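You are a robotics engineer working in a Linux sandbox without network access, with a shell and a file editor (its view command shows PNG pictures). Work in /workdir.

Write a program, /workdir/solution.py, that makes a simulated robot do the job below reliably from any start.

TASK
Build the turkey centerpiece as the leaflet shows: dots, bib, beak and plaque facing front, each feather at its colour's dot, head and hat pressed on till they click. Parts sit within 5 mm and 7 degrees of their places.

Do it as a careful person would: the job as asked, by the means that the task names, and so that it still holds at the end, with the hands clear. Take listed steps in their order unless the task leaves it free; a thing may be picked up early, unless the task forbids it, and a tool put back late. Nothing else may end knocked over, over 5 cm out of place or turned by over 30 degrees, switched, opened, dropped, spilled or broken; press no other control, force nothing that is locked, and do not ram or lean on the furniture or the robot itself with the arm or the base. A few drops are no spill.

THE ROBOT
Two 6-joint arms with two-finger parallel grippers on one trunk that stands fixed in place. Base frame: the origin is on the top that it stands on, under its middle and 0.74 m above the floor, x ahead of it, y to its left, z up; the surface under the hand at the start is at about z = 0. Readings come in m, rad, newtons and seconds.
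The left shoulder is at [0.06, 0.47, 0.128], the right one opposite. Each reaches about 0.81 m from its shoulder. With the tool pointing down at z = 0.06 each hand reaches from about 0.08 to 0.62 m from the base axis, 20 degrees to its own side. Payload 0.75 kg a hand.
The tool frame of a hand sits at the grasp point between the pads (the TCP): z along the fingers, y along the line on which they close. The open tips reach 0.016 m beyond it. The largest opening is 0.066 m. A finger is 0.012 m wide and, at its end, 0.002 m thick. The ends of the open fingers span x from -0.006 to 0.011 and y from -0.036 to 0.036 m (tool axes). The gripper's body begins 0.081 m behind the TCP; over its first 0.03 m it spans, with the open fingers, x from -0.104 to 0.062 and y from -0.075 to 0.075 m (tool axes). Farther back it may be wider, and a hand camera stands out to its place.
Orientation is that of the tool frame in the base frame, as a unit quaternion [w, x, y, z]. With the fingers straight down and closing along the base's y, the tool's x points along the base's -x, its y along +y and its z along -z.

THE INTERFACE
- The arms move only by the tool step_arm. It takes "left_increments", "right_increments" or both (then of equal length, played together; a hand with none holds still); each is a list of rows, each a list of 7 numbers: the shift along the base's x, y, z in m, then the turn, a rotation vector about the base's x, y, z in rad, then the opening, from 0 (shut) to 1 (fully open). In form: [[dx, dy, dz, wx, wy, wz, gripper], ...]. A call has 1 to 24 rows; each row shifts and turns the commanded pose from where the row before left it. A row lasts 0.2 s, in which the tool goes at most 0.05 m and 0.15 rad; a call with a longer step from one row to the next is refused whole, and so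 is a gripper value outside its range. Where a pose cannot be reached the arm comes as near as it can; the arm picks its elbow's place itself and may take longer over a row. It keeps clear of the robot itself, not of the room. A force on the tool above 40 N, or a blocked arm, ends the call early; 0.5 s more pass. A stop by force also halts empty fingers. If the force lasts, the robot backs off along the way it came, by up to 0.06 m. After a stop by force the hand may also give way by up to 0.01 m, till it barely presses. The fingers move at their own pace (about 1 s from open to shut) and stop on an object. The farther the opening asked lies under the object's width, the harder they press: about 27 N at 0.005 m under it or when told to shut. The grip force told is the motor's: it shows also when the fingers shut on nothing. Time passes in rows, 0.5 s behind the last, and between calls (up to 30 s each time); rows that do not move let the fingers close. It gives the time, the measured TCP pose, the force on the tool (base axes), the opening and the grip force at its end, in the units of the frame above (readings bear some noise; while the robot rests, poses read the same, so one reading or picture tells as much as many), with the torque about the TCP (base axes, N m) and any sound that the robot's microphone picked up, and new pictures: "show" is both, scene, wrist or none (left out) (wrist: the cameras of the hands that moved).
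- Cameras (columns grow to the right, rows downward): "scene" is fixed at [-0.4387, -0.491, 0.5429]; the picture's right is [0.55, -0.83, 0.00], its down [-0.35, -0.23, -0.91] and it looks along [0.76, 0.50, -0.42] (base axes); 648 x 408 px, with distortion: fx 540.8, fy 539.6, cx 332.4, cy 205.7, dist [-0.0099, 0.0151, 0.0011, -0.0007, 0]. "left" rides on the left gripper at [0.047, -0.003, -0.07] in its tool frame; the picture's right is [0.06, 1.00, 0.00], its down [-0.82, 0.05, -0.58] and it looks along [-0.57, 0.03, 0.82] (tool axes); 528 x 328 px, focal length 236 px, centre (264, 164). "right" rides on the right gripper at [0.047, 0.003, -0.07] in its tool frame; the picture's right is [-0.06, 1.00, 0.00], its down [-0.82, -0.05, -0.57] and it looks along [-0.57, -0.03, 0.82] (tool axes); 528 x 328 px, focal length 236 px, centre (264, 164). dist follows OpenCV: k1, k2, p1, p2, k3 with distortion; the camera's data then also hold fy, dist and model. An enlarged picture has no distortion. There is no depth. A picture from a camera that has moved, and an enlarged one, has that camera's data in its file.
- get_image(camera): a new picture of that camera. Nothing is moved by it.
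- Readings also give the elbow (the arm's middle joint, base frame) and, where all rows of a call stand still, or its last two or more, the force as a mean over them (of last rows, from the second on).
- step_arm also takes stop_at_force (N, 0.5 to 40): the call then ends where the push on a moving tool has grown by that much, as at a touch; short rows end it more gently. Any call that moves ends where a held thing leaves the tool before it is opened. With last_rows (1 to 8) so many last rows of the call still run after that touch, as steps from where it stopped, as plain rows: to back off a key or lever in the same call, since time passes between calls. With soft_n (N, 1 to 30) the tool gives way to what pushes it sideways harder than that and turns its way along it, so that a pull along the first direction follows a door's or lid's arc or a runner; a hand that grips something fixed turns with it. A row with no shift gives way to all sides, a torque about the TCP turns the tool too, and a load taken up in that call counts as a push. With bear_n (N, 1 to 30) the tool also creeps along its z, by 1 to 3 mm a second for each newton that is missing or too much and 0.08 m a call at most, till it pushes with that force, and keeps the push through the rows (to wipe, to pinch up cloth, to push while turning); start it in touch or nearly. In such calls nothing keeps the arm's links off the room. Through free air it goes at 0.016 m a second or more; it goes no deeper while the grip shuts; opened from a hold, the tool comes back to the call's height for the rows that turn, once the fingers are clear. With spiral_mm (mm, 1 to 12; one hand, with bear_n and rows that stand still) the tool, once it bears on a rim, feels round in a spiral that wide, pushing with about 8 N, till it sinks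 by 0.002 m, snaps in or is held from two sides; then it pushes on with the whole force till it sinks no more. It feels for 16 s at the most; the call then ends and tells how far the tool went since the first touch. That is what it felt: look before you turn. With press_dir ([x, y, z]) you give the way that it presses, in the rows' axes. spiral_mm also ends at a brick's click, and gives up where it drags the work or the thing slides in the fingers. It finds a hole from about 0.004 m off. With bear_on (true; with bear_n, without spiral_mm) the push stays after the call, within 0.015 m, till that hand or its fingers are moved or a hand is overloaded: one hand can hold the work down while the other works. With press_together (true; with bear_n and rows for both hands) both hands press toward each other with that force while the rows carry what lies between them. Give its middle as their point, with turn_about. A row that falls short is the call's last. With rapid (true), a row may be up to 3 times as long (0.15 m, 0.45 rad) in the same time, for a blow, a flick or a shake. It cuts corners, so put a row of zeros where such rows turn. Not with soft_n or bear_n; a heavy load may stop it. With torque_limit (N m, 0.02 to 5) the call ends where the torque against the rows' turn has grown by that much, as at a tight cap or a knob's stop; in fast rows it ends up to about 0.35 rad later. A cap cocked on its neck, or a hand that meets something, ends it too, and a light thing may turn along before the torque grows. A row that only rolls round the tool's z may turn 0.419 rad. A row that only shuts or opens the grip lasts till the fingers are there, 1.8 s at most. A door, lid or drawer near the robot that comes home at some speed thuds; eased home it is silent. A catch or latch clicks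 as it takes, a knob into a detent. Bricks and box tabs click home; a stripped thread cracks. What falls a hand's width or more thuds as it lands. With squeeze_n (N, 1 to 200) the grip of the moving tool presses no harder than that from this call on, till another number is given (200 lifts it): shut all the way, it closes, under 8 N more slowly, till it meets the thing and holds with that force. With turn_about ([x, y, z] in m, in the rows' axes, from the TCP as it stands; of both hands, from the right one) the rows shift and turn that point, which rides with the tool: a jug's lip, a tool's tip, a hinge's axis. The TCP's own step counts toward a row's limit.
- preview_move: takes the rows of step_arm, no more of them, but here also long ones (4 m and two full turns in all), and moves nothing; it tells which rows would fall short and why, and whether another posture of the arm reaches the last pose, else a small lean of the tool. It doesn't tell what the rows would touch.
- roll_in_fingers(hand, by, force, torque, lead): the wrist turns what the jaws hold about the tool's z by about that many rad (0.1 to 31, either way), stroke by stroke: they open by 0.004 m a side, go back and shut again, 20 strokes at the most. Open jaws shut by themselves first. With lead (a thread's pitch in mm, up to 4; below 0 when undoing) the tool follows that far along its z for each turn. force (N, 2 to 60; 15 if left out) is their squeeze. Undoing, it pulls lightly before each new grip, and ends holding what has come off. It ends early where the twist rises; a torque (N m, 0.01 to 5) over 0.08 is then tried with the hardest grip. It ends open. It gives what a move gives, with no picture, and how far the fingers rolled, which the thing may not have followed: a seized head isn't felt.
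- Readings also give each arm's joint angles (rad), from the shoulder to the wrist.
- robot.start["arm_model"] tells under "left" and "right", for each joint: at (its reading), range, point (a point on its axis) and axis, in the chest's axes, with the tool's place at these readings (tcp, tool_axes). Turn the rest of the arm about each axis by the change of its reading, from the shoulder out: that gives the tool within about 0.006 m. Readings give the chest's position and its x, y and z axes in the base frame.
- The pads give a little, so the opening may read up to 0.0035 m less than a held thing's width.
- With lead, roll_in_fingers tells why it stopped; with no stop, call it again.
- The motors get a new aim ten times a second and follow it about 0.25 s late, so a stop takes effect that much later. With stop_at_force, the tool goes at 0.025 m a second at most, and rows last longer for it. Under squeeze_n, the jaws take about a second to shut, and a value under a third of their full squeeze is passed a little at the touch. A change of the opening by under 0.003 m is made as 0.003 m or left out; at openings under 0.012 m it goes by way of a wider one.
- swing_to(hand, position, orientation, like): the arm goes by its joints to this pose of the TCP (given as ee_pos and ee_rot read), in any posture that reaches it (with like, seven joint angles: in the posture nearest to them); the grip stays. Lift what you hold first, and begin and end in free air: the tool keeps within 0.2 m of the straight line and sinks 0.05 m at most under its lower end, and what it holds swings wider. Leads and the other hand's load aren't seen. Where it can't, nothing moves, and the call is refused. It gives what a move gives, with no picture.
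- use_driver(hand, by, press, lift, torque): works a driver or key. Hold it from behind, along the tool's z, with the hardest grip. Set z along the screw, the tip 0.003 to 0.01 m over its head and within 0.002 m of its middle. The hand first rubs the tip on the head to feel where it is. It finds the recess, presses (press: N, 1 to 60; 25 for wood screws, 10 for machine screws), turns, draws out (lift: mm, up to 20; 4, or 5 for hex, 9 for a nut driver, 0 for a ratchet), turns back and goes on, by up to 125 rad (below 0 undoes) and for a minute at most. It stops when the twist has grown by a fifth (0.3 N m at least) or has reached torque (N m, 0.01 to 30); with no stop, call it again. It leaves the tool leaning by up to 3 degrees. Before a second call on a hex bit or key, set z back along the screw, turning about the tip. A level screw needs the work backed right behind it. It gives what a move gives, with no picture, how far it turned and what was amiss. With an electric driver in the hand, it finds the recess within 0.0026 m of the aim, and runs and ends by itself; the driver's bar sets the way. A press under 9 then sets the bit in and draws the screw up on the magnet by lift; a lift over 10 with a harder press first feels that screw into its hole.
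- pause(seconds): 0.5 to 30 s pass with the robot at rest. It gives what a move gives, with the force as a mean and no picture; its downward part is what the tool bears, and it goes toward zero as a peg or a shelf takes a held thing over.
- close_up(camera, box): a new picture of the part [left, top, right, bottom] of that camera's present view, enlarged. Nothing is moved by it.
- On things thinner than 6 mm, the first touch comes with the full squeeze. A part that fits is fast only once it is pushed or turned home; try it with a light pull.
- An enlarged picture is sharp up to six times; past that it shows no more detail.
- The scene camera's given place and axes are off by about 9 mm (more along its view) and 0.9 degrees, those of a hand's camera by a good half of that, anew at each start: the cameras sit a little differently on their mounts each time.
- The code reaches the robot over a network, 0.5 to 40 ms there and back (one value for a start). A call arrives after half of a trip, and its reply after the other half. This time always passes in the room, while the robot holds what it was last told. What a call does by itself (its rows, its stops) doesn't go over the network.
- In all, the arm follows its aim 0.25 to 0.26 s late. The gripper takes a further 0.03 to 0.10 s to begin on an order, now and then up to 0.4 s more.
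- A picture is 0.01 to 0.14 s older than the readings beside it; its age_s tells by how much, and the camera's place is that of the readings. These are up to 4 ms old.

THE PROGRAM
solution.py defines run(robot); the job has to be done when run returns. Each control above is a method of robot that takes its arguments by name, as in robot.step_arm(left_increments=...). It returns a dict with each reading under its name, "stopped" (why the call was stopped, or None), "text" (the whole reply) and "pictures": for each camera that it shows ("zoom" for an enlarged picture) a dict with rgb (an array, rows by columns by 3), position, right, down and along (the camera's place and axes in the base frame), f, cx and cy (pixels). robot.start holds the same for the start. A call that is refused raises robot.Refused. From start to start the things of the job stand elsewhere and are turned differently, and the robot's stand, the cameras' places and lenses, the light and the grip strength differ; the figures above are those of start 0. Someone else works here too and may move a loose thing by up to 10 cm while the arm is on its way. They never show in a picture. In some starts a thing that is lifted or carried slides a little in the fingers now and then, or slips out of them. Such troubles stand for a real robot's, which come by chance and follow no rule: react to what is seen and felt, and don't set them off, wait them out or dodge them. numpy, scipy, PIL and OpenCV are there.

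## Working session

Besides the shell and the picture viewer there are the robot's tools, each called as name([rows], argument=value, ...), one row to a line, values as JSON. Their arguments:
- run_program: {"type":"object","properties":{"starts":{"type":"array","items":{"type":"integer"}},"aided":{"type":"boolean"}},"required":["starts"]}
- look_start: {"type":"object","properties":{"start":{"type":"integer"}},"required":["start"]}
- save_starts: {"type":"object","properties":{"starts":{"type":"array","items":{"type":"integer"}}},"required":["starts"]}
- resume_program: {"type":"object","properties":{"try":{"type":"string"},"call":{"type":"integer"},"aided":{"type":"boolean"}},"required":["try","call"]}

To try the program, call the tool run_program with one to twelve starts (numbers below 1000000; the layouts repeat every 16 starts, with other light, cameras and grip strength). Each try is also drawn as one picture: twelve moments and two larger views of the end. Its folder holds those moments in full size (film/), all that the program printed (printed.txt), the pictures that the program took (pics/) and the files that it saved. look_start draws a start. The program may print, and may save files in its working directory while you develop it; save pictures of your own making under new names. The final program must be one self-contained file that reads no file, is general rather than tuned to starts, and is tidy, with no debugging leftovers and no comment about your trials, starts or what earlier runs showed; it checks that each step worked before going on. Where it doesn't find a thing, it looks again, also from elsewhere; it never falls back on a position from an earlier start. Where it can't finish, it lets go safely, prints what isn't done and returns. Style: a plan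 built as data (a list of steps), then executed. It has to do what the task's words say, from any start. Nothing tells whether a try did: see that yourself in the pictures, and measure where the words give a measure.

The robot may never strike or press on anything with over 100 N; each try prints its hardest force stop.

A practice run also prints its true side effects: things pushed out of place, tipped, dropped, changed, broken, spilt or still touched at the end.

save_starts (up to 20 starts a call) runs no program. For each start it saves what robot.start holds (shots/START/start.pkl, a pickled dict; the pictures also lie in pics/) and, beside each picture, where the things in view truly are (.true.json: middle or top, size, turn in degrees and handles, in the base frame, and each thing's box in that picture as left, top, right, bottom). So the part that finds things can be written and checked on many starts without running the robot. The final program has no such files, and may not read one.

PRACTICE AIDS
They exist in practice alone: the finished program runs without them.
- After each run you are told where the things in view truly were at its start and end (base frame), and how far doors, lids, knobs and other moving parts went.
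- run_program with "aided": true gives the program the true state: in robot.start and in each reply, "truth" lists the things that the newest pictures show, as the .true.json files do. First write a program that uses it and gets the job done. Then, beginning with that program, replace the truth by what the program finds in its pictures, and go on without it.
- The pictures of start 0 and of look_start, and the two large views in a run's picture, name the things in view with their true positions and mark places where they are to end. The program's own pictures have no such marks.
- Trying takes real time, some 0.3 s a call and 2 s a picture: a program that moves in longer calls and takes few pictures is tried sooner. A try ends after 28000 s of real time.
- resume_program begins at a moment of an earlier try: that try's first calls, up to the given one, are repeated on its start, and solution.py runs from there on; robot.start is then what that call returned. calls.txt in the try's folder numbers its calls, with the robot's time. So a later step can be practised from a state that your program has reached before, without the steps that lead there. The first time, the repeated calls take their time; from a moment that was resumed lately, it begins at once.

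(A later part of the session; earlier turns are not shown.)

```bash
cd /workdir && wc -l src/*.py && ls runs | tail -12
```

```text
  105 src/10_geometry.py
  140 src/20_solids.py
  127 src/30_shapes.py
  261 src/40_vision.py
   19 src/42_paints.py
  201 src/50_arm.py
  208 src/60_room.py
   81 src/62_calibration.py
  216 src/64_search.py
   82 src/70_grips.py
   96 src/72_handling.py
   51 src/74_aligning.py
  192 src/76_seating.py
   67 src/77_pressing.py
  102 src/78_plinth.py
   92 src/80_plan.py
 2040 total
020_start2
020_start3
020_start4
020_start5
020_start6
020_start7
021_start0
021_start1
021_start2
021_start3
021_start4
021_start5
```

```bash
cd /workdir && cat src/10_geometry.py src/20_solids.py src/30_shapes.py
```

```text
import itertools
from contextlib import suppress
from dataclasses import dataclass, field, replace
from functools import cached_property, lru_cache

import cv2
import numpy as np
from scipy.optimize import least_squares, linear_sum_assignment
from scipy.spatial import ConvexHull
from scipy.spatial.distance import cdist
from scipy.spatial.transform import Rotation

MM = 0.001
DEG = np.pi / 180
EX, EY, EZ = np.eye(3)


# ---------------------------------------------------------------- poses (4 x 4 matrices)

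def unit(v):
    return v / np.maximum(np.linalg.norm(v, axis=-1, keepdims=True), 1e-12)


def shift(x=0.0, y=0.0, z=0.0):
    pose = np.eye(4)
    pose[:3, 3] = x, y, z
    return pose


def turn(axis, angle):
    pose = np.eye(4)
    pose[:3, :3] = cv2.Rodrigues(np.asarray(axis, float) * angle)[0]
    return pose


def frame(rotation, origin):
    pose = shift(*origin)
    pose[:3, :3] = rotation
    return pose


def inverse(pose):
    return frame(pose[:3, :3].T, -pose[:3, :3].T @ pose[:3, 3])


def carry(pose, points):
    return np.asarray(points) @ pose[:3, :3].T + pose[:3, 3]


def nudge(pose, step):
    """The pose shifted by step[:3] and turned about its own origin by step[3:], in outer axes."""
    return frame(cv2.Rodrigues(np.array(step[3:], float))[0] @ pose[:3, :3], pose[:3, 3] + step[:3])


def offset(pose, other):
    """The step that nudges pose into other."""
    spin = Rotation.from_matrix(other[:3, :3] @ pose[:3, :3].T).as_rotvec()
    return np.r_[other[:3, 3] - pose[:3, 3], spin]


def apart(pose, other):
    """Distance and angle between two poses."""
    step = offset(pose, other)
    return np.linalg.norm(step[:3]), np.linalg.norm(step[3:])


def between(pose, other, spacing=2 * MM):
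    """Evenly spaced poses from just after pose up to other."""
    step = offset(pose, other)
    count = int(max(np.linalg.norm(step[:3]), 0.15 * np.linalg.norm(step[3:])) / spacing) + 1
    return [nudge(pose, step * k / count) for k in range(1, count + 1)]


def pointing(along, across, origin):
    """The pose whose z runs along one direction and whose y lies nearest to another."""
    z = unit(np.asarray(along, float))
    x = unit(np.cross(across, z))
    return frame(np.c_[x, np.cross(z, x), z], origin)


def bearing(azimuth, elevation):
    return np.array([np.cos(azimuth) * np.cos(elevation), np.sin(azimuth) * np.cos(elevation), np.sin(elevation)])


def heading(pose):
    return np.arctan2(pose[1, 0], pose[0, 0])


def level(pose):
    """The pose stood upright on the table."""
    return shift(*pose[:2, 3]) @ turn(EZ, heading(pose))


def spread(place, angle, axes=np.eye(3)):
    """Covariance of a step, from standard deviations along and about the given axes."""
    both = np.kron(np.eye(2), axes)
    sigma = np.r_[np.broadcast_to(place, 3), np.broadcast_to(angle, 3)]
    return both @ np.diag(sigma ** 2) @ both.T


def lever(arm):
    """Maps a step about one point to the same step about a point that lies arm away from it."""
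    matrix = np.eye(6)
    matrix[:3, 3:] = np.cross(np.eye(3), arm).T
    return matrix


# ---------------------------------------------------------------- shapes made of convex solids

class Solid:
    """A convex piece of one paint."""

    def __init__(self, points, paint, outlined=True):
        self.points, self.paint, self.outlined = np.asarray(points, float), paint, outlined
        self.planes = np.unique(ConvexHull(self.points).equations.round(7), axis=0)
        self.centre = (self.points.max(0) + self.points.min(0)) / 2
        self.radius = np.linalg.norm(self.points - self.centre, axis=1).max()

    def hit(self, eye, rays):
        """Distance along each unit ray at which it enters the solid; infinite where it misses."""
        depth = np.full(len(rays), np.inf)
        to_centre = self.centre - eye
        near = np.nonzero(to_centre @ to_centre - (rays @ to_centre) ** 2 < self.radius ** 2)[0]
        if len(near):
            slope = rays[near] @ self.planes[:, :3].T
            cut = -(self.planes[:, :3] @ eye + self.planes[:, 3]) / np.where(slope == 0, 1e-12, slope)
            enter = np.where(slope < 0, cut, -np.inf).max(1)
            leave = np.where(slope >= 0, cut, np.inf).min(1)
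            depth[near] = np.where((enter < leave) & (enter > 0), enter, np.inf)
        return depth

    def skin(self, spacing):
        """Points all over the surface, about so far apart."""
        found = [self.points]
        for corners in self.points[ConvexHull(self.points).simplices]:
            count = int(1.5 * cdist(corners, corners).max() / spacing) + 1
            shares = [(a, b, count - a - b) for a in range(count + 1) for b in range(count + 1 - a)]
            found.append(np.array(shares) @ corners / count)
        found = np.vstack(found)
        return found[np.unique(np.floor(found / spacing), axis=0, return_index=True)[1]]


@dataclass
class Mark:
    """A closed line on a surface (a hole's rim, a painted patch), anticlockwise seen from outside."""
    points: np.ndarray
    inner: str
    outer: str
    hole: bool = False
    facing: np.ndarray = field(init=False)

    def __post_init__(self):
        self.facing = unit(np.cross(self.points, np.roll(self.points, -1, 0)).sum(0))


class Shape:
    def __init__(self, solids, marks=(), creases=(), tells=()):
        """creases: sharp edges as (end, other end, one face's normal, the other's, paint).
        tells: small patches that only the front bears, as (points, normal, paint)."""
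        self.solids, self.marks, self.creases, self.tells = list(solids), list(marks), list(creases), list(tells)
        self.points = np.vstack([solid.points for solid in self.solids])
        self.centre = (self.points.max(0) + self.points.min(0)) / 2
        self.radius = np.linalg.norm(self.points - self.centre, axis=1).max()

    @cached_property
    def skin(self):
        return np.vstack([solid.skin(np.clip(solid.radius / 4, 5 * MM, 18 * MM)) for solid in self.solids])

    @cached_property
    def probes(self):
        """Points spread evenly just under the surface that shows."""
        skin = np.vstack([solid.skin(self.radius / 20) for solid in self.solids if solid.outlined])
        return np.random.default_rng(0).permutation(0.92 * skin + 0.08 * skin.mean(0))[:150]


FAR_SIDE, SUPPLY_HEIGHT = 0.65, 0.15


class Obstacles:
    """The table top, the supplies along its far side and some placed shapes,
    ready for asking how near points come to them."""

    def __init__(self, things):
        placed = [(solid, pose) for shape, pose in things for solid in shape.solids]
        self.centres = np.array([carry(pose, solid.centre) for solid, pose in placed])
        self.radii = np.array([solid.radius for solid, _ in placed])
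        self.planes = [solid.planes @ inverse(pose) for solid, pose in placed]

    def gap(self, points, enough=40 * MM):
        least = min(enough, points[:, 2].min(), np.maximum(FAR_SIDE - points[:, 0], points[:, 2] - SUPPLY_HEIGHT).min())
        outside = cdist(self.centres, points) - self.radii[:, None]
        for index in np.nonzero(outside.min(1) < least)[0]:
            near, planes = points[outside[index] < least], self.planes[index]
            if len(near):
                least = min(least, (near @ planes[:, :3].T + planes[:, 3]).max(1).min())
        return least


# The builders below take millimetres and give points in metres.

def box(x, y, z):
    return np.array(list(itertools.product(x, y, z))) * MM


def oblong(half_x, half_y, y=0.0, z=0.0):
    return np.array([[-half_x, y - half_y, z], [half_x, y - half_y, z],
                     [half_x, y + half_y, z], [-half_x, y + half_y, z]]) * MM


def ring(radius, z=0.0, count=24):
    angle = np.arange(count) * 2 * np.pi / count
    return np.c_[radius * np.cos(angle), radius * np.sin(angle), np.full(count, z)] * MM


def lathe(profile, count=24):
    return np.vstack([ring(radius, z, count) for radius, z in profile])


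def ellipsoid(centre, radii, count=20):
    angle = np.linspace(0.06, np.pi - 0.06, count // 2 + 2)
    return lathe(zip(np.sin(angle), np.cos(angle)), count) * radii + np.array(centre) * MM


def slab(outline, half):
    """An outline in the x-z plane, made thick along y."""
    return np.array([[x, y, z] for y in (-half, half) for x, z in outline]) * MM


def slab_creases(outline, half, paint):
    """The rims of both faces of a slab whose outline runs anticlockwise in x, z."""
    found = []
    for (x0, z0), (x1, z1) in zip(outline, np.roll(outline, -1, 0)):
        side = unit(np.array([z1 - z0, 0, x0 - x1]))
        for sign in (-1, 1):
            ends = np.array([[x0, sign * half, z0], [x1, sign * half, z1]]) * MM
            found.append((*ends, side, sign * EY, paint))
    return found


def block(length, width, height, paint):
    """The solid and the creases of a block that stands on the origin."""
    outline = np.array([[length / 2, 0], [length / 2, height], [-length / 2, height], [-length / 2, 0]])
    across = [(np.array([x, -width / 2, z]) * MM, np.array([x, width / 2, z]) * MM,
               np.sign(x) * EX, EZ if z else -EZ, paint) for x, z in outline]
    return Solid(slab(outline, width / 2), paint), slab_creases(outline, width / 2, paint) + across


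# ---------------------------------------------------------------- the kit (each part's front is its -y)

COLOURS = ("purple", "red", "orange", "yellow", "green", "teal", "pink")
HOLDER_SLOTS = [(x * MM, -45 * MM) for x in (-93, -31, 31, 93)] + [(x * MM, 45 * MM) for x in (-62, 0, 62)]


def fan_spoke(colour):
    """The pose on the fan whose z runs from the hub out through that colour's slot."""
    return shift(z=16 * MM) @ turn(EY, (COLOURS.index(colour) - 3) * 20 * DEG)


def plinth_shape():
    solid, creases = block(210, 164, 32, "walnut")
    holes = [oblong(66.5, 10, 56, 32), oblong(20.5, 14.5, -2, 32), oblong(60.5, 6.5, -60, 32)]
    return Shape([solid], [Mark(hole, "walnut", "walnut", True) for hole in holes], creases)


def fan_shape(radius=66, hub=16, half=9.3, slot=(6.8, 4.5), dot=(54.4, 6.05)):
    angle = np.linspace(0, np.pi, 25)
    outline = np.r_[[[radius, 0]], np.c_[radius * np.cos(angle), hub + radius * np.sin(angle)], [[-radius, 0]]]
    marks, tells = [], []
    for colour in COLOURS:
        spoke = fan_spoke(colour)
        face = spoke @ shift(0, -half * MM, dot[0] * MM) @ turn(EX, 90 * DEG)
        marks += [Mark(carry(spoke, oblong(*slot, 0, radius - 0.2)), "beech", "beech", True),
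                  Mark(carry(face, ring(dot[1], 0, 16)), colour, "white")]
        tells.append((carry(face, ring(2.5, 0, 4)), -EY, colour))
    return Shape([Solid(slab(outline, half), "beech")], marks, slab_creases(outline, half, "beech"), tells)


def feather_shape(colour, side=((7.5, 24.5), (12.8, 54.5), (15.5, 85), (14.4, 100.6), (9.4, 113.1), (2.7, 119)),
                  half=3.7, quill=(5.45, 3.75), tip=(3.7, 3, 2)):
    outline = np.array([*side, *[(-x, z) for x, z in side[::-1]]])
    stem = np.r_[oblong(*tip[:2]), oblong(*quill, 0, tip[2]), oblong(*quill, 0, side[0][1])]
    return Shape([Solid(slab(outline, half), colour), Solid(stem, "peg")], [], slab_creases(outline, half, colour))


def peg(bottom, top):
    return Solid(lathe([(2.5, bottom), (2.5, top - 1), (1.5, top)], 12), "peg")


def body_shape(belly=((16, 12.5), (22.1, 18.8), (25.6, 35), (24.8, 47.5), (21, 55.4), (16.4, 64), (9.6, 73)),
               neck=(9.6, 83.8), wing=(25.4, 39.1, 4.35, 14.8, 19.4), bib=(-21.5, 37.3, 13.85, 4.8, 17.2)):
    foot, creases = block(40, 28, 12.5, "foot")
    solids = [Solid(lathe(belly), "brown"), Solid(lathe([(neck[0], 70), neck]), "brown"), foot, peg(80, 91),
              Solid(ellipsoid((0, *bib[:2]), bib[2:]), "cream")]
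    solids += [Solid(ellipsoid((sign * wing[0], 0, wing[1]), wing[2:]), "wing") for sign in (-1, 1)]
    tells = [(box((x,), (-25,), (bib[1] + z,)), unit(np.array([x, -20, z])), "cream")
             for x, z in ring(10, 0, 10)[:, :2] / MM]
    return Shape(solids, [Mark(ring(*neck), "brown", "brown")], creases, tells)


def head_shape(middle=16, radius=19, collar=(6, 35.7), top=42.5, beak=(5.2, 28.8, 16), eye=(24, 22.2, 4.2, 2)):
    cone = np.r_[ring(beak[0], 17, 12), ring(0.4, beak[1], 6)]
    angle = np.linspace(np.arccos(middle / radius), np.pi - 0.1, 16)
    ball = lathe(zip(radius * np.sin(angle), middle - radius * np.cos(angle)), 32)
    forward = shift(z=beak[2] * MM) @ turn(EX, 90 * DEG)
    solids = [Solid(ball, "face"), Solid(lathe([(collar[0], 30), collar]), "face"),
              peg(34, top), Solid(carry(forward, cone), "beak"),
              Solid(ellipsoid((3, -18, 8.5), (2.5, 2.5, 5), 12), "red", outlined=False)]
    marks = []
    for sign in (-1, 1):
        socket = shift(z=middle * MM) @ turn(EZ, sign * eye[0] * DEG) @ turn(EX, (90 - eye[1]) * DEG)
        marks += [Mark(carry(socket, ring(eye[2], radius - 0.3, 12)), "white", "face"),
                  Mark(carry(socket, ring(eye[3], radius + 0.2, 12)), "black", "white")]
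    tells = [(point[None], unit(point - carry(forward, 15 * MM * EZ)), "beak")
             for point in carry(forward, lathe([(3, 20), (1.9, 23), (0.7, 26)], 6))]
    return Shape(solids, marks, [], tells)


def hat_shape(brim=(21, 2.4), band=(13.8, 13.15, 9), crown=(11.75, 26.4)):
    solids = [Solid(lathe([(brim[0], 0), brim], 32), "black"),
              Solid(lathe([(band[0], brim[1]), band[1:]], 32), "gold"),
              Solid(lathe([band[1:], crown], 32), "black")]
    return Shape(solids)


def plaque_shape():
    solid, creases = block(120, 12, 36, "cream")
    letters = [(box(np.arange(x - 7, x + 7, 0.5), (-6,), (23,)), -EY, "ink") for x in range(-45, 46, 15)]
    return Shape([solid], [], creases, letters)


def holder_shape():
    solid, creases = block(236, 130, 26, "pine")
    return Shape([solid], [], creases)


def leaflet_shape(front=-96, top=(56, 265), back=97):
    board = np.r_[box((-210, 210), (front, front + 3), (0,)), box((-210, 210), (top[0], top[0] + 3), top[1:])]
    stand = np.r_[box((-205, 205), (front + 10, back), (0,)), box((-205, 205), top[:1], (top[1] - 30,))]
    return Shape([Solid(board, "paper"), Solid(stand, "any", outlined=False)])


# ---------------------------------------------------------------- the robot's own parts

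def finger_piece(*levels):
    """Part of the +y finger, from cross-sections (z, least x, most x, inner y, outer y)."""
    return np.vstack([box(level[1:3], level[3:], level[:1]) for level in levels])


TIP_END, TIP_ROOT = (16, -1.6, 8.2, -0.15, 1.4), (-12, -11.5, 14.1, 2.55, 12.7)
FINGER = Shape([Solid(finger_piece(TIP_END, TIP_ROOT), "finger"),
                Solid(finger_piece((-12, -11.7, 14.3, 2.3, 13), (-52, -29, 29, 3, 23), (-81, -22, 22, 3, 23)),
                      "finger", outlined=False)])
PALM = Shape(Solid(box(*span), "finger", outlined=False) for span in (
    ((-24, 24), (-76, 76), (-114, -81)), ((24, 64), (-10, 10), (-92, -66)),
    ((-106, -50), (-28, 28), (-146, -92)), ((-50, 28), (-28, 28), (-200, -114))))
FOREARM = Shape([Solid(box((-25, 25), (-28, 28), (-25, 270)), "finger", outlined=False)])
UPPER_ARM = Shape([Solid(box((-70, 25), (-32, 32), (120, 330)), "finger", outlined=False)])
ARM_BASE = Shape([Solid(lathe([(112, 0), (112, 12), (75, 80), (60, 165)], 12), "finger", outlined=False)])
POLE = Shape([Solid(lathe([(55, 0), (55, 50), (40, 110)], 12), "finger", outlined=False),
              Solid(np.r_[ring(32, 60, 8), ring(45, 700, 8) - 0.18 * EX], "finger", outlined=False)])


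def finger_points(points, opening):
    """Points of one finger, placed on both fingers of a hand that stands so far open."""
    return [(points + EY * opening / 2) * [1, sign, 1] for sign in (1, -1)]


@lru_cache(maxsize=64)
def hand_shape(opening):
    fingers = [Solid(points, solid.paint, solid.outlined)
               for solid in FINGER.solids for points in finger_points(solid.points, opening)]
    return Shape(fingers + PALM.solids)
```

```bash
cd /workdir && cat src/40_vision.py src/42_paints.py
```

```text
# ---------------------------------------------------------------- fitting shapes to pictures

class View:
    """One picture, with its camera's pose, the gains that make its colours neutral, and the arms as they stood."""

    def __init__(self, picture, camera, gains=1.0, arms=()):
        self.picture, self.camera, self.gains, self.arms = picture, camera, gains, list(arms)
        self.focal = picture["f"]
        self.centre = np.array([picture["cx"], picture["cy"]]) - 0.5
        self.size = np.array(picture["rgb"].shape[1::-1])
        self.blurred = {}

    @cached_property
    def rgb(self):
        return self.picture["rgb"].astype(np.float32) * np.float32(self.gains) / 255

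    def project(self, points):
        local = (points - self.camera[:3, 3]) @ self.camera[:3, :3]
        depth = np.maximum(local[..., 2:], 0.002)
        return local[..., :2] / depth * self.focal + self.centre, local[..., 2]

    def rays(self, pixels):
        local = np.c_[(pixels - self.centre) / self.focal, np.ones(len(pixels))]
        return unit(local) @ self.camera[:3, :3].T

    def table_points(self, pixels, height):
        rays = self.rays(pixels)
        return self.camera[:3, 3] + rays * (height - self.camera[2, 3]) / np.minimum(rays[:, 2:], -0.001)

    def shows(self, pixels, margin=2):
        return np.all((pixels >= margin) & (pixels <= self.size - 1 - margin), axis=-1)

    def colours(self, pixels, blur=0.6):
        """Colours at an array of pixel places (rows x columns x 2)."""
        blur = round(blur, 1)
        if blur not in self.blurred:
            self.blurred[blur] = cv2.GaussianBlur(self.rgb, (0, 0), blur)
        return cv2.remap(self.blurred[blur], pixels.astype(np.float32), None, cv2.INTER_LINEAR,
                         borderMode=cv2.BORDER_REPLICATE)


def pixel_grid(view, step):
    return np.stack(np.meshgrid(*(np.arange(step / 2, size, step) for size in view.size)), -1)


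def tone(rgb):
    """Brightness and two colour coordinates that shading leaves nearly unchanged."""
    red, green, blue = np.moveaxis(rgb, -1, 0)
    total = red + green + blue + 0.05
    return np.stack([np.log(total / 3), (red - green) / total, (green - blue) / total], -1)


def likeness(tones, paint):
    """How much each tone looks like the paint, from 0 to 1."""
    mean, weights = PAINTS[paint]
    miss = (tones - mean) @ weights
    return 1 / (1 + ((miss * miss).sum(-1) / 12) ** 2)


def trace(view, pixels, things):
    """Depth and solid that each pixel sees among things, a list of (shape, pose)."""
    rays = view.rays(pixels)
    depth, seen = np.full(len(rays), np.inf), np.full(len(rays), None)
    for shape, pose in things:
        eye, local = carry(inverse(pose), view.camera[:3, 3]), rays @ pose[:3, :3]
        for solid in shape.solids:
            here = solid.hit(eye, local)
            nearer = here < depth
            depth[nearer], seen[nearer] = here[nearer], solid
    return depth, seen


def in_sight(view, points, things):
    """Which of the points the picture shows, with none of the things in front of them."""
    pixels, depth = view.project(points)
    distance = np.linalg.norm(points - view.camera[:3, 3], axis=1)
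    return view.shows(pixels) & (depth > 0.01) & (trace(view, pixels, things)[0] > distance - 3 * MM)


def front_shown(view, shape, pose, others):
    """Above zero where the marks of the shape's front show as they should, below zero where they are missing."""
    patches, normals, paints = map(np.array, zip(*shape.tells))
    patches, middles = carry(pose, patches), carry(pose, patches.mean(1))
    facing = (unit(view.camera[:3, 3] - middles) * (normals @ pose[:3, :3].T)).sum(1) > 0.25
    shown = facing & in_sight(view, middles, [(shape, pose), *others])
    tones = tone(view.colours(view.project(patches)[0]))
    return np.mean(shown * [likeness(patch, paint).max() - 0.4 for patch, paint in zip(tones, paints)])


def edge_segments(view, shape, pose):
    """Stretches of edge that face the camera: (end, other end, solid, inner paint, outer paint, hole).
    Walking along one in the picture, its inner side lies to the right."""
    eye = carry(inverse(pose), view.camera[:3, 3])
    found = []
    for solid in shape.solids:
        if solid.outlined:
            pixels, depth = view.project(carry(pose, solid.points))
            loop = cv2.convexHull(pixels.astype(np.float32), returnPoints=False).ravel()
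            found += [(solid.points[a], solid.points[b], solid, solid.paint, None, False)
                      for a, b in zip(loop, np.roll(loop, -1)) if min(depth[a], depth[b]) > 0.01]
    for mark in shape.marks:
        if unit(eye - mark.points.mean(0)) @ mark.facing > 0.2:
            found += [(b, a, None, mark.inner, mark.outer, mark.hole)
                      for a, b in zip(mark.points, np.roll(mark.points, -1, 0))]
    for a, b, one, other, paint in shape.creases:
        towards = unit(eye - a)
        if min(towards @ one, towards @ other) > 0.15:
            found.append((a, b, None, paint, paint, False))
    return found


@dataclass
class Edges:
    """Visible edge points of a shape, with the paints expected on both sides of each."""
    points: np.ndarray
    pixels: np.ndarray
    normals: np.ndarray
    inner: np.ndarray
    outer: np.ndarray
    hole: np.ndarray


def visible_edges(view, shape, pose, others, count=400):
    segments = edge_segments(view, shape, pose)
    if not segments:
        return None
    start, end, solid, inner, outer, hole = (np.array(column) for column in zip(*segments))
    start, end = carry(pose, start), carry(pose, end)
    first, last = view.project(start)[0], view.project(end)[0]
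    reach = np.cumsum(np.minimum(np.linalg.norm(last - first, axis=1), 1000))
    along = np.arange(0.5, reach[-1], np.clip(reach[-1] / count, 1.5, 6))
    which = np.searchsorted(reach, along)
    part = (reach[which] - along) / np.diff(reach, prepend=0)[which]
    points = end[which] + part[:, None] * (start - end)[which]
    pixels, depth = view.project(points)
    keep = view.shows(pixels) & (depth > 0.01)
    which, points, pixels = which[keep], points[keep], pixels[keep]
    normals = unit(last - first)[which] @ np.array([[0, -1], [1, 0]])
    things = [(shape, pose), *others]
    distance = np.linalg.norm(points - view.camera[:3, 3], axis=1)
    depth_in, seen_in = trace(view, pixels - 0.7 * normals, things)
    depth_out, seen_out = trace(view, pixels + 2.0 * normals, things)
    drawn = np.equal(solid[which], None)
    slack = 2 * MM + 10 * distance / view.focal
    keep = np.where(drawn, np.minimum(depth_in, depth_out) > distance - slack,
                    (seen_in == solid[which]) & (depth_out > distance - 0.5 * MM))
    behind = np.array(["any" if seen is None else seen.paint for seen in seen_out], object)
    outer = np.where(drawn, outer[which], behind)
    if keep.sum() < 8:
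        return None
    return Edges(points[keep], pixels[keep], normals[keep], inner[which][keep], outer[keep], hole[which][keep])


def edge_evidence(view, edges, across):
    """How much each place across each edge point (offsets in pixels) looks like that edge, 0 to 1."""
    step = across[1] - across[0]
    side = max(1, int(round(2.0 / step)))
    wide = np.r_[across[0] - step * np.arange(side, 0, -1), across, across[-1] + step * np.arange(1, side + 1)]
    places = edges.pixels[:, None] + wide[:, None] * edges.normals[:, None]
    tangent = edges.normals[:, None, ::-1] * [1, -1]
    rgb = sum(view.colours(places + k * tangent, max(0.6, 0.5 * step)) for k in (-1.2, 0, 1.2)) / 3
    change = np.gradient(np.log(rgb + 0.08), axis=1)[:, side:-side] / min(step, 1.0)
    strength = np.linalg.norm(change, axis=2)
    tones = tone(rgb)
    before, after = tones[:, :-2 * side], tones[:, 2 * side:]
    fits = np.zeros_like(strength)
    for inner, outer in set(zip(edges.inner, edges.outer)):
        rows = (edges.inner == inner) & (edges.outer == outer)
        if outer == inner:
            beyond = 0.6 * likeness(after[rows], inner)
        elif outer == "any":
            beyond = 1 - 0.8 * likeness(after[rows], inner)
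        else:
            beyond = 0.15 + 0.85 * likeness(after[rows], outer)
        fits[rows] = likeness(before[rows], inner) * beyond
    fits[edges.hole] *= np.where(change[edges.hole].sum(2) > 0, 1.4, 0.1)
    peak = cv2.dilate(strength, np.ones((1, 2 * side + 1), np.uint8))
    crest = (strength / (peak + 1e-6)) ** 4
    return fits * crest * peak ** 2 / (peak ** 2 + 0.035 ** 2) * view.shows(places[:, side:-side], 1)


def edge_motion(view, edges, pose):
    """How far each edge point moves across its edge, in pixels, per unit of a step of the pose."""
    axes = view.camera[:3, :3]
    local = (edges.points - view.camera[:3, 3]) @ axes
    outward = np.c_[edges.normals, -(edges.normals * local[:, :2]).sum(1) / local[:, 2]]
    slide = view.focal / local[:, 2:] * outward @ axes.T
    return np.c_[slide, np.cross(edges.points - pose[:3, 3], slide)]


def best_guess(motion, evidence, across, cov, random):
    """Random search for the step that lays most edge points on evidence."""
    rows = np.arange(len(motion))[:: max(1, len(motion) // 200)]
    motion, evidence, step = motion[rows], evidence[rows].astype(np.float32), across[1] - across[0]
    root = np.linalg.cholesky(cov)
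    seeds, width = np.zeros((1, 6)), 1.0
    for count, soft in ((4000, 2.0), (2000, 1.4), (1500, 1.0), (1000, 0.7)):
        trials = np.r_[seeds, seeds[random.integers(len(seeds), size=count)] + width * random.normal(size=(count, 6))]
        smooth = cv2.GaussianBlur(evidence, (0, 1), soft) * soft
        smooth[:, [0, -1]] = 0
        index = np.clip(np.rint((trials @ root.T @ motion.T - across[0]) / step), 0, len(across) - 1).astype(int)
        score = smooth[np.arange(len(rows)), index].mean(1) * (1 - 0.006 * (trials ** 2).sum(1))
        seeds, width = trials[np.argsort(-score)[:25]], width * 0.4
    return root @ seeds[0]


@dataclass
class Fit:
    pose: np.ndarray
    cov: np.ndarray
    support: float = 0.0
    count: int = 0


def fit(view, shape, pose, cov, others=(), rounds=4):
    """The pose near the expected one at which the shape's edges lie on those in the picture.
    Its support is the share of the visible edge that the picture bears out."""
    expected, prior = pose, np.linalg.inv(cov)
    result, reach = Fit(pose, cov), None
    for stage in range(rounds):
        edges = visible_edges(view, shape, pose, others)
        if edges is None:
            return Fit(expected, cov)
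        motion = edge_motion(view, edges, pose)
        scale = view.focal / np.linalg.norm(edges.points - view.camera[:3, 3], axis=1).mean()
        noise = np.hypot(0.6, 0.15 * MM * scale)
        if reach is None:
            reach = min(3 * np.sqrt(((motion @ cov) * motion).sum(1)).mean(), 90)
        reach = max(reach, 4 * noise, 4)
        across = np.linspace(-reach, reach, 61 if reach > 15 else 41)
        evidence = edge_evidence(view, edges, across)
        step = np.zeros(6)
        if stage == 0 and reach > 5 * noise:
            step = best_guess(motion, evidence, across, cov, np.random.default_rng(0))
        drift = offset(expected, pose)
        for width in np.maximum(np.array([0.2, 0.14, 0.1, 0.07, 0.05, 0.05]) * reach, 1.5 * noise):
            near = evidence * np.exp(-0.5 * ((across - (motion @ step)[:, None]) / width) ** 2)
            target = (near ** 2 * across).sum(1) / ((near ** 2).sum(1) + 1e-9)
            weight = near.max(1) * min(1.0, 80 / len(motion)) / max(noise, 0.5 * width) ** 2
            information = prior + (motion.T * weight) @ motion
            step = np.linalg.solve(information, (motion.T * weight) @ target - prior @ drift)
        pose = nudge(pose, step)
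        result = Fit(pose, np.linalg.inv(information), float(np.minimum(near.max(1) / 0.4, 1).mean()), len(motion))
        reach *= 0.35
    return result


def face_front(view, shape, pose, others, count):
    """The pose in that of so many turns which the picture bears out best, and whether it leaves no doubt."""
    angles = np.arange(count) * 2 * np.pi / count
    poses = [pose @ turn(EZ, angle) for angle in angles]
    if shape.tells:
        merits = np.array([front_shown(view, shape, turned, others) for turned in poses])
    else:
        holes = Shape([Solid(solid.points, solid.paint, outlined=False) for solid in shape.solids], shape.marks)
        merits = np.array([fit(view, holes, turned, spread(0.4 * MM, 0.2 * DEG), others).support for turned in poses])
    best = merits.argmax()
    rival = merits[np.cos(angles - angles[best]) < 0.5].max(initial=0 if count > 2 else -1)
    return poses[best], merits[best] > rival + 0.08


def paint_model(rgb):
    """A paint's usual tone, and weights for a miss from it: shade, gloss and tinted light change it most."""
    mean = tone(np.array(rgb) / 255)
    colour = mean * [0, 1, 1]
    depth = np.linalg.norm(colour)
    ways = np.array([[0.32, 0, 0], 0.17 * colour, np.array([0, 1, 1]) * (0.005 + 0.04 * depth)])
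    return mean, np.linalg.cholesky(np.linalg.inv(ways.T @ ways + np.eye(3) * (0.005 + 0.04 * depth) ** 2))


PAINTS = {name: paint_model(rgb) for name, rgb in {
    "table": (108, 122, 131), "walnut": (86, 66, 51), "beech": (120, 93, 58), "pine": (129, 110, 78),
    "brown": (86, 59, 43), "face": (107, 74, 51), "wing": (53, 42, 36), "foot": (78, 53, 29),
    "peg": (114, 93, 60), "beak": (150, 121, 45), "gold": (91, 74, 35),
    "cream": (126, 123, 109), "white": (141, 141, 138), "paper": (138, 138, 134), "black": (46, 45, 43),
    "finger": (35, 35, 34), "ink": (85, 57, 49),
    "purple": (76, 56, 88), "red": (108, 44, 37), "orange": (122, 75, 38),
    "yellow": (130, 113, 33), "green": (59, 91, 49), "teal": (45, 90, 88), "pink": (125, 83, 89)}.items()}
```

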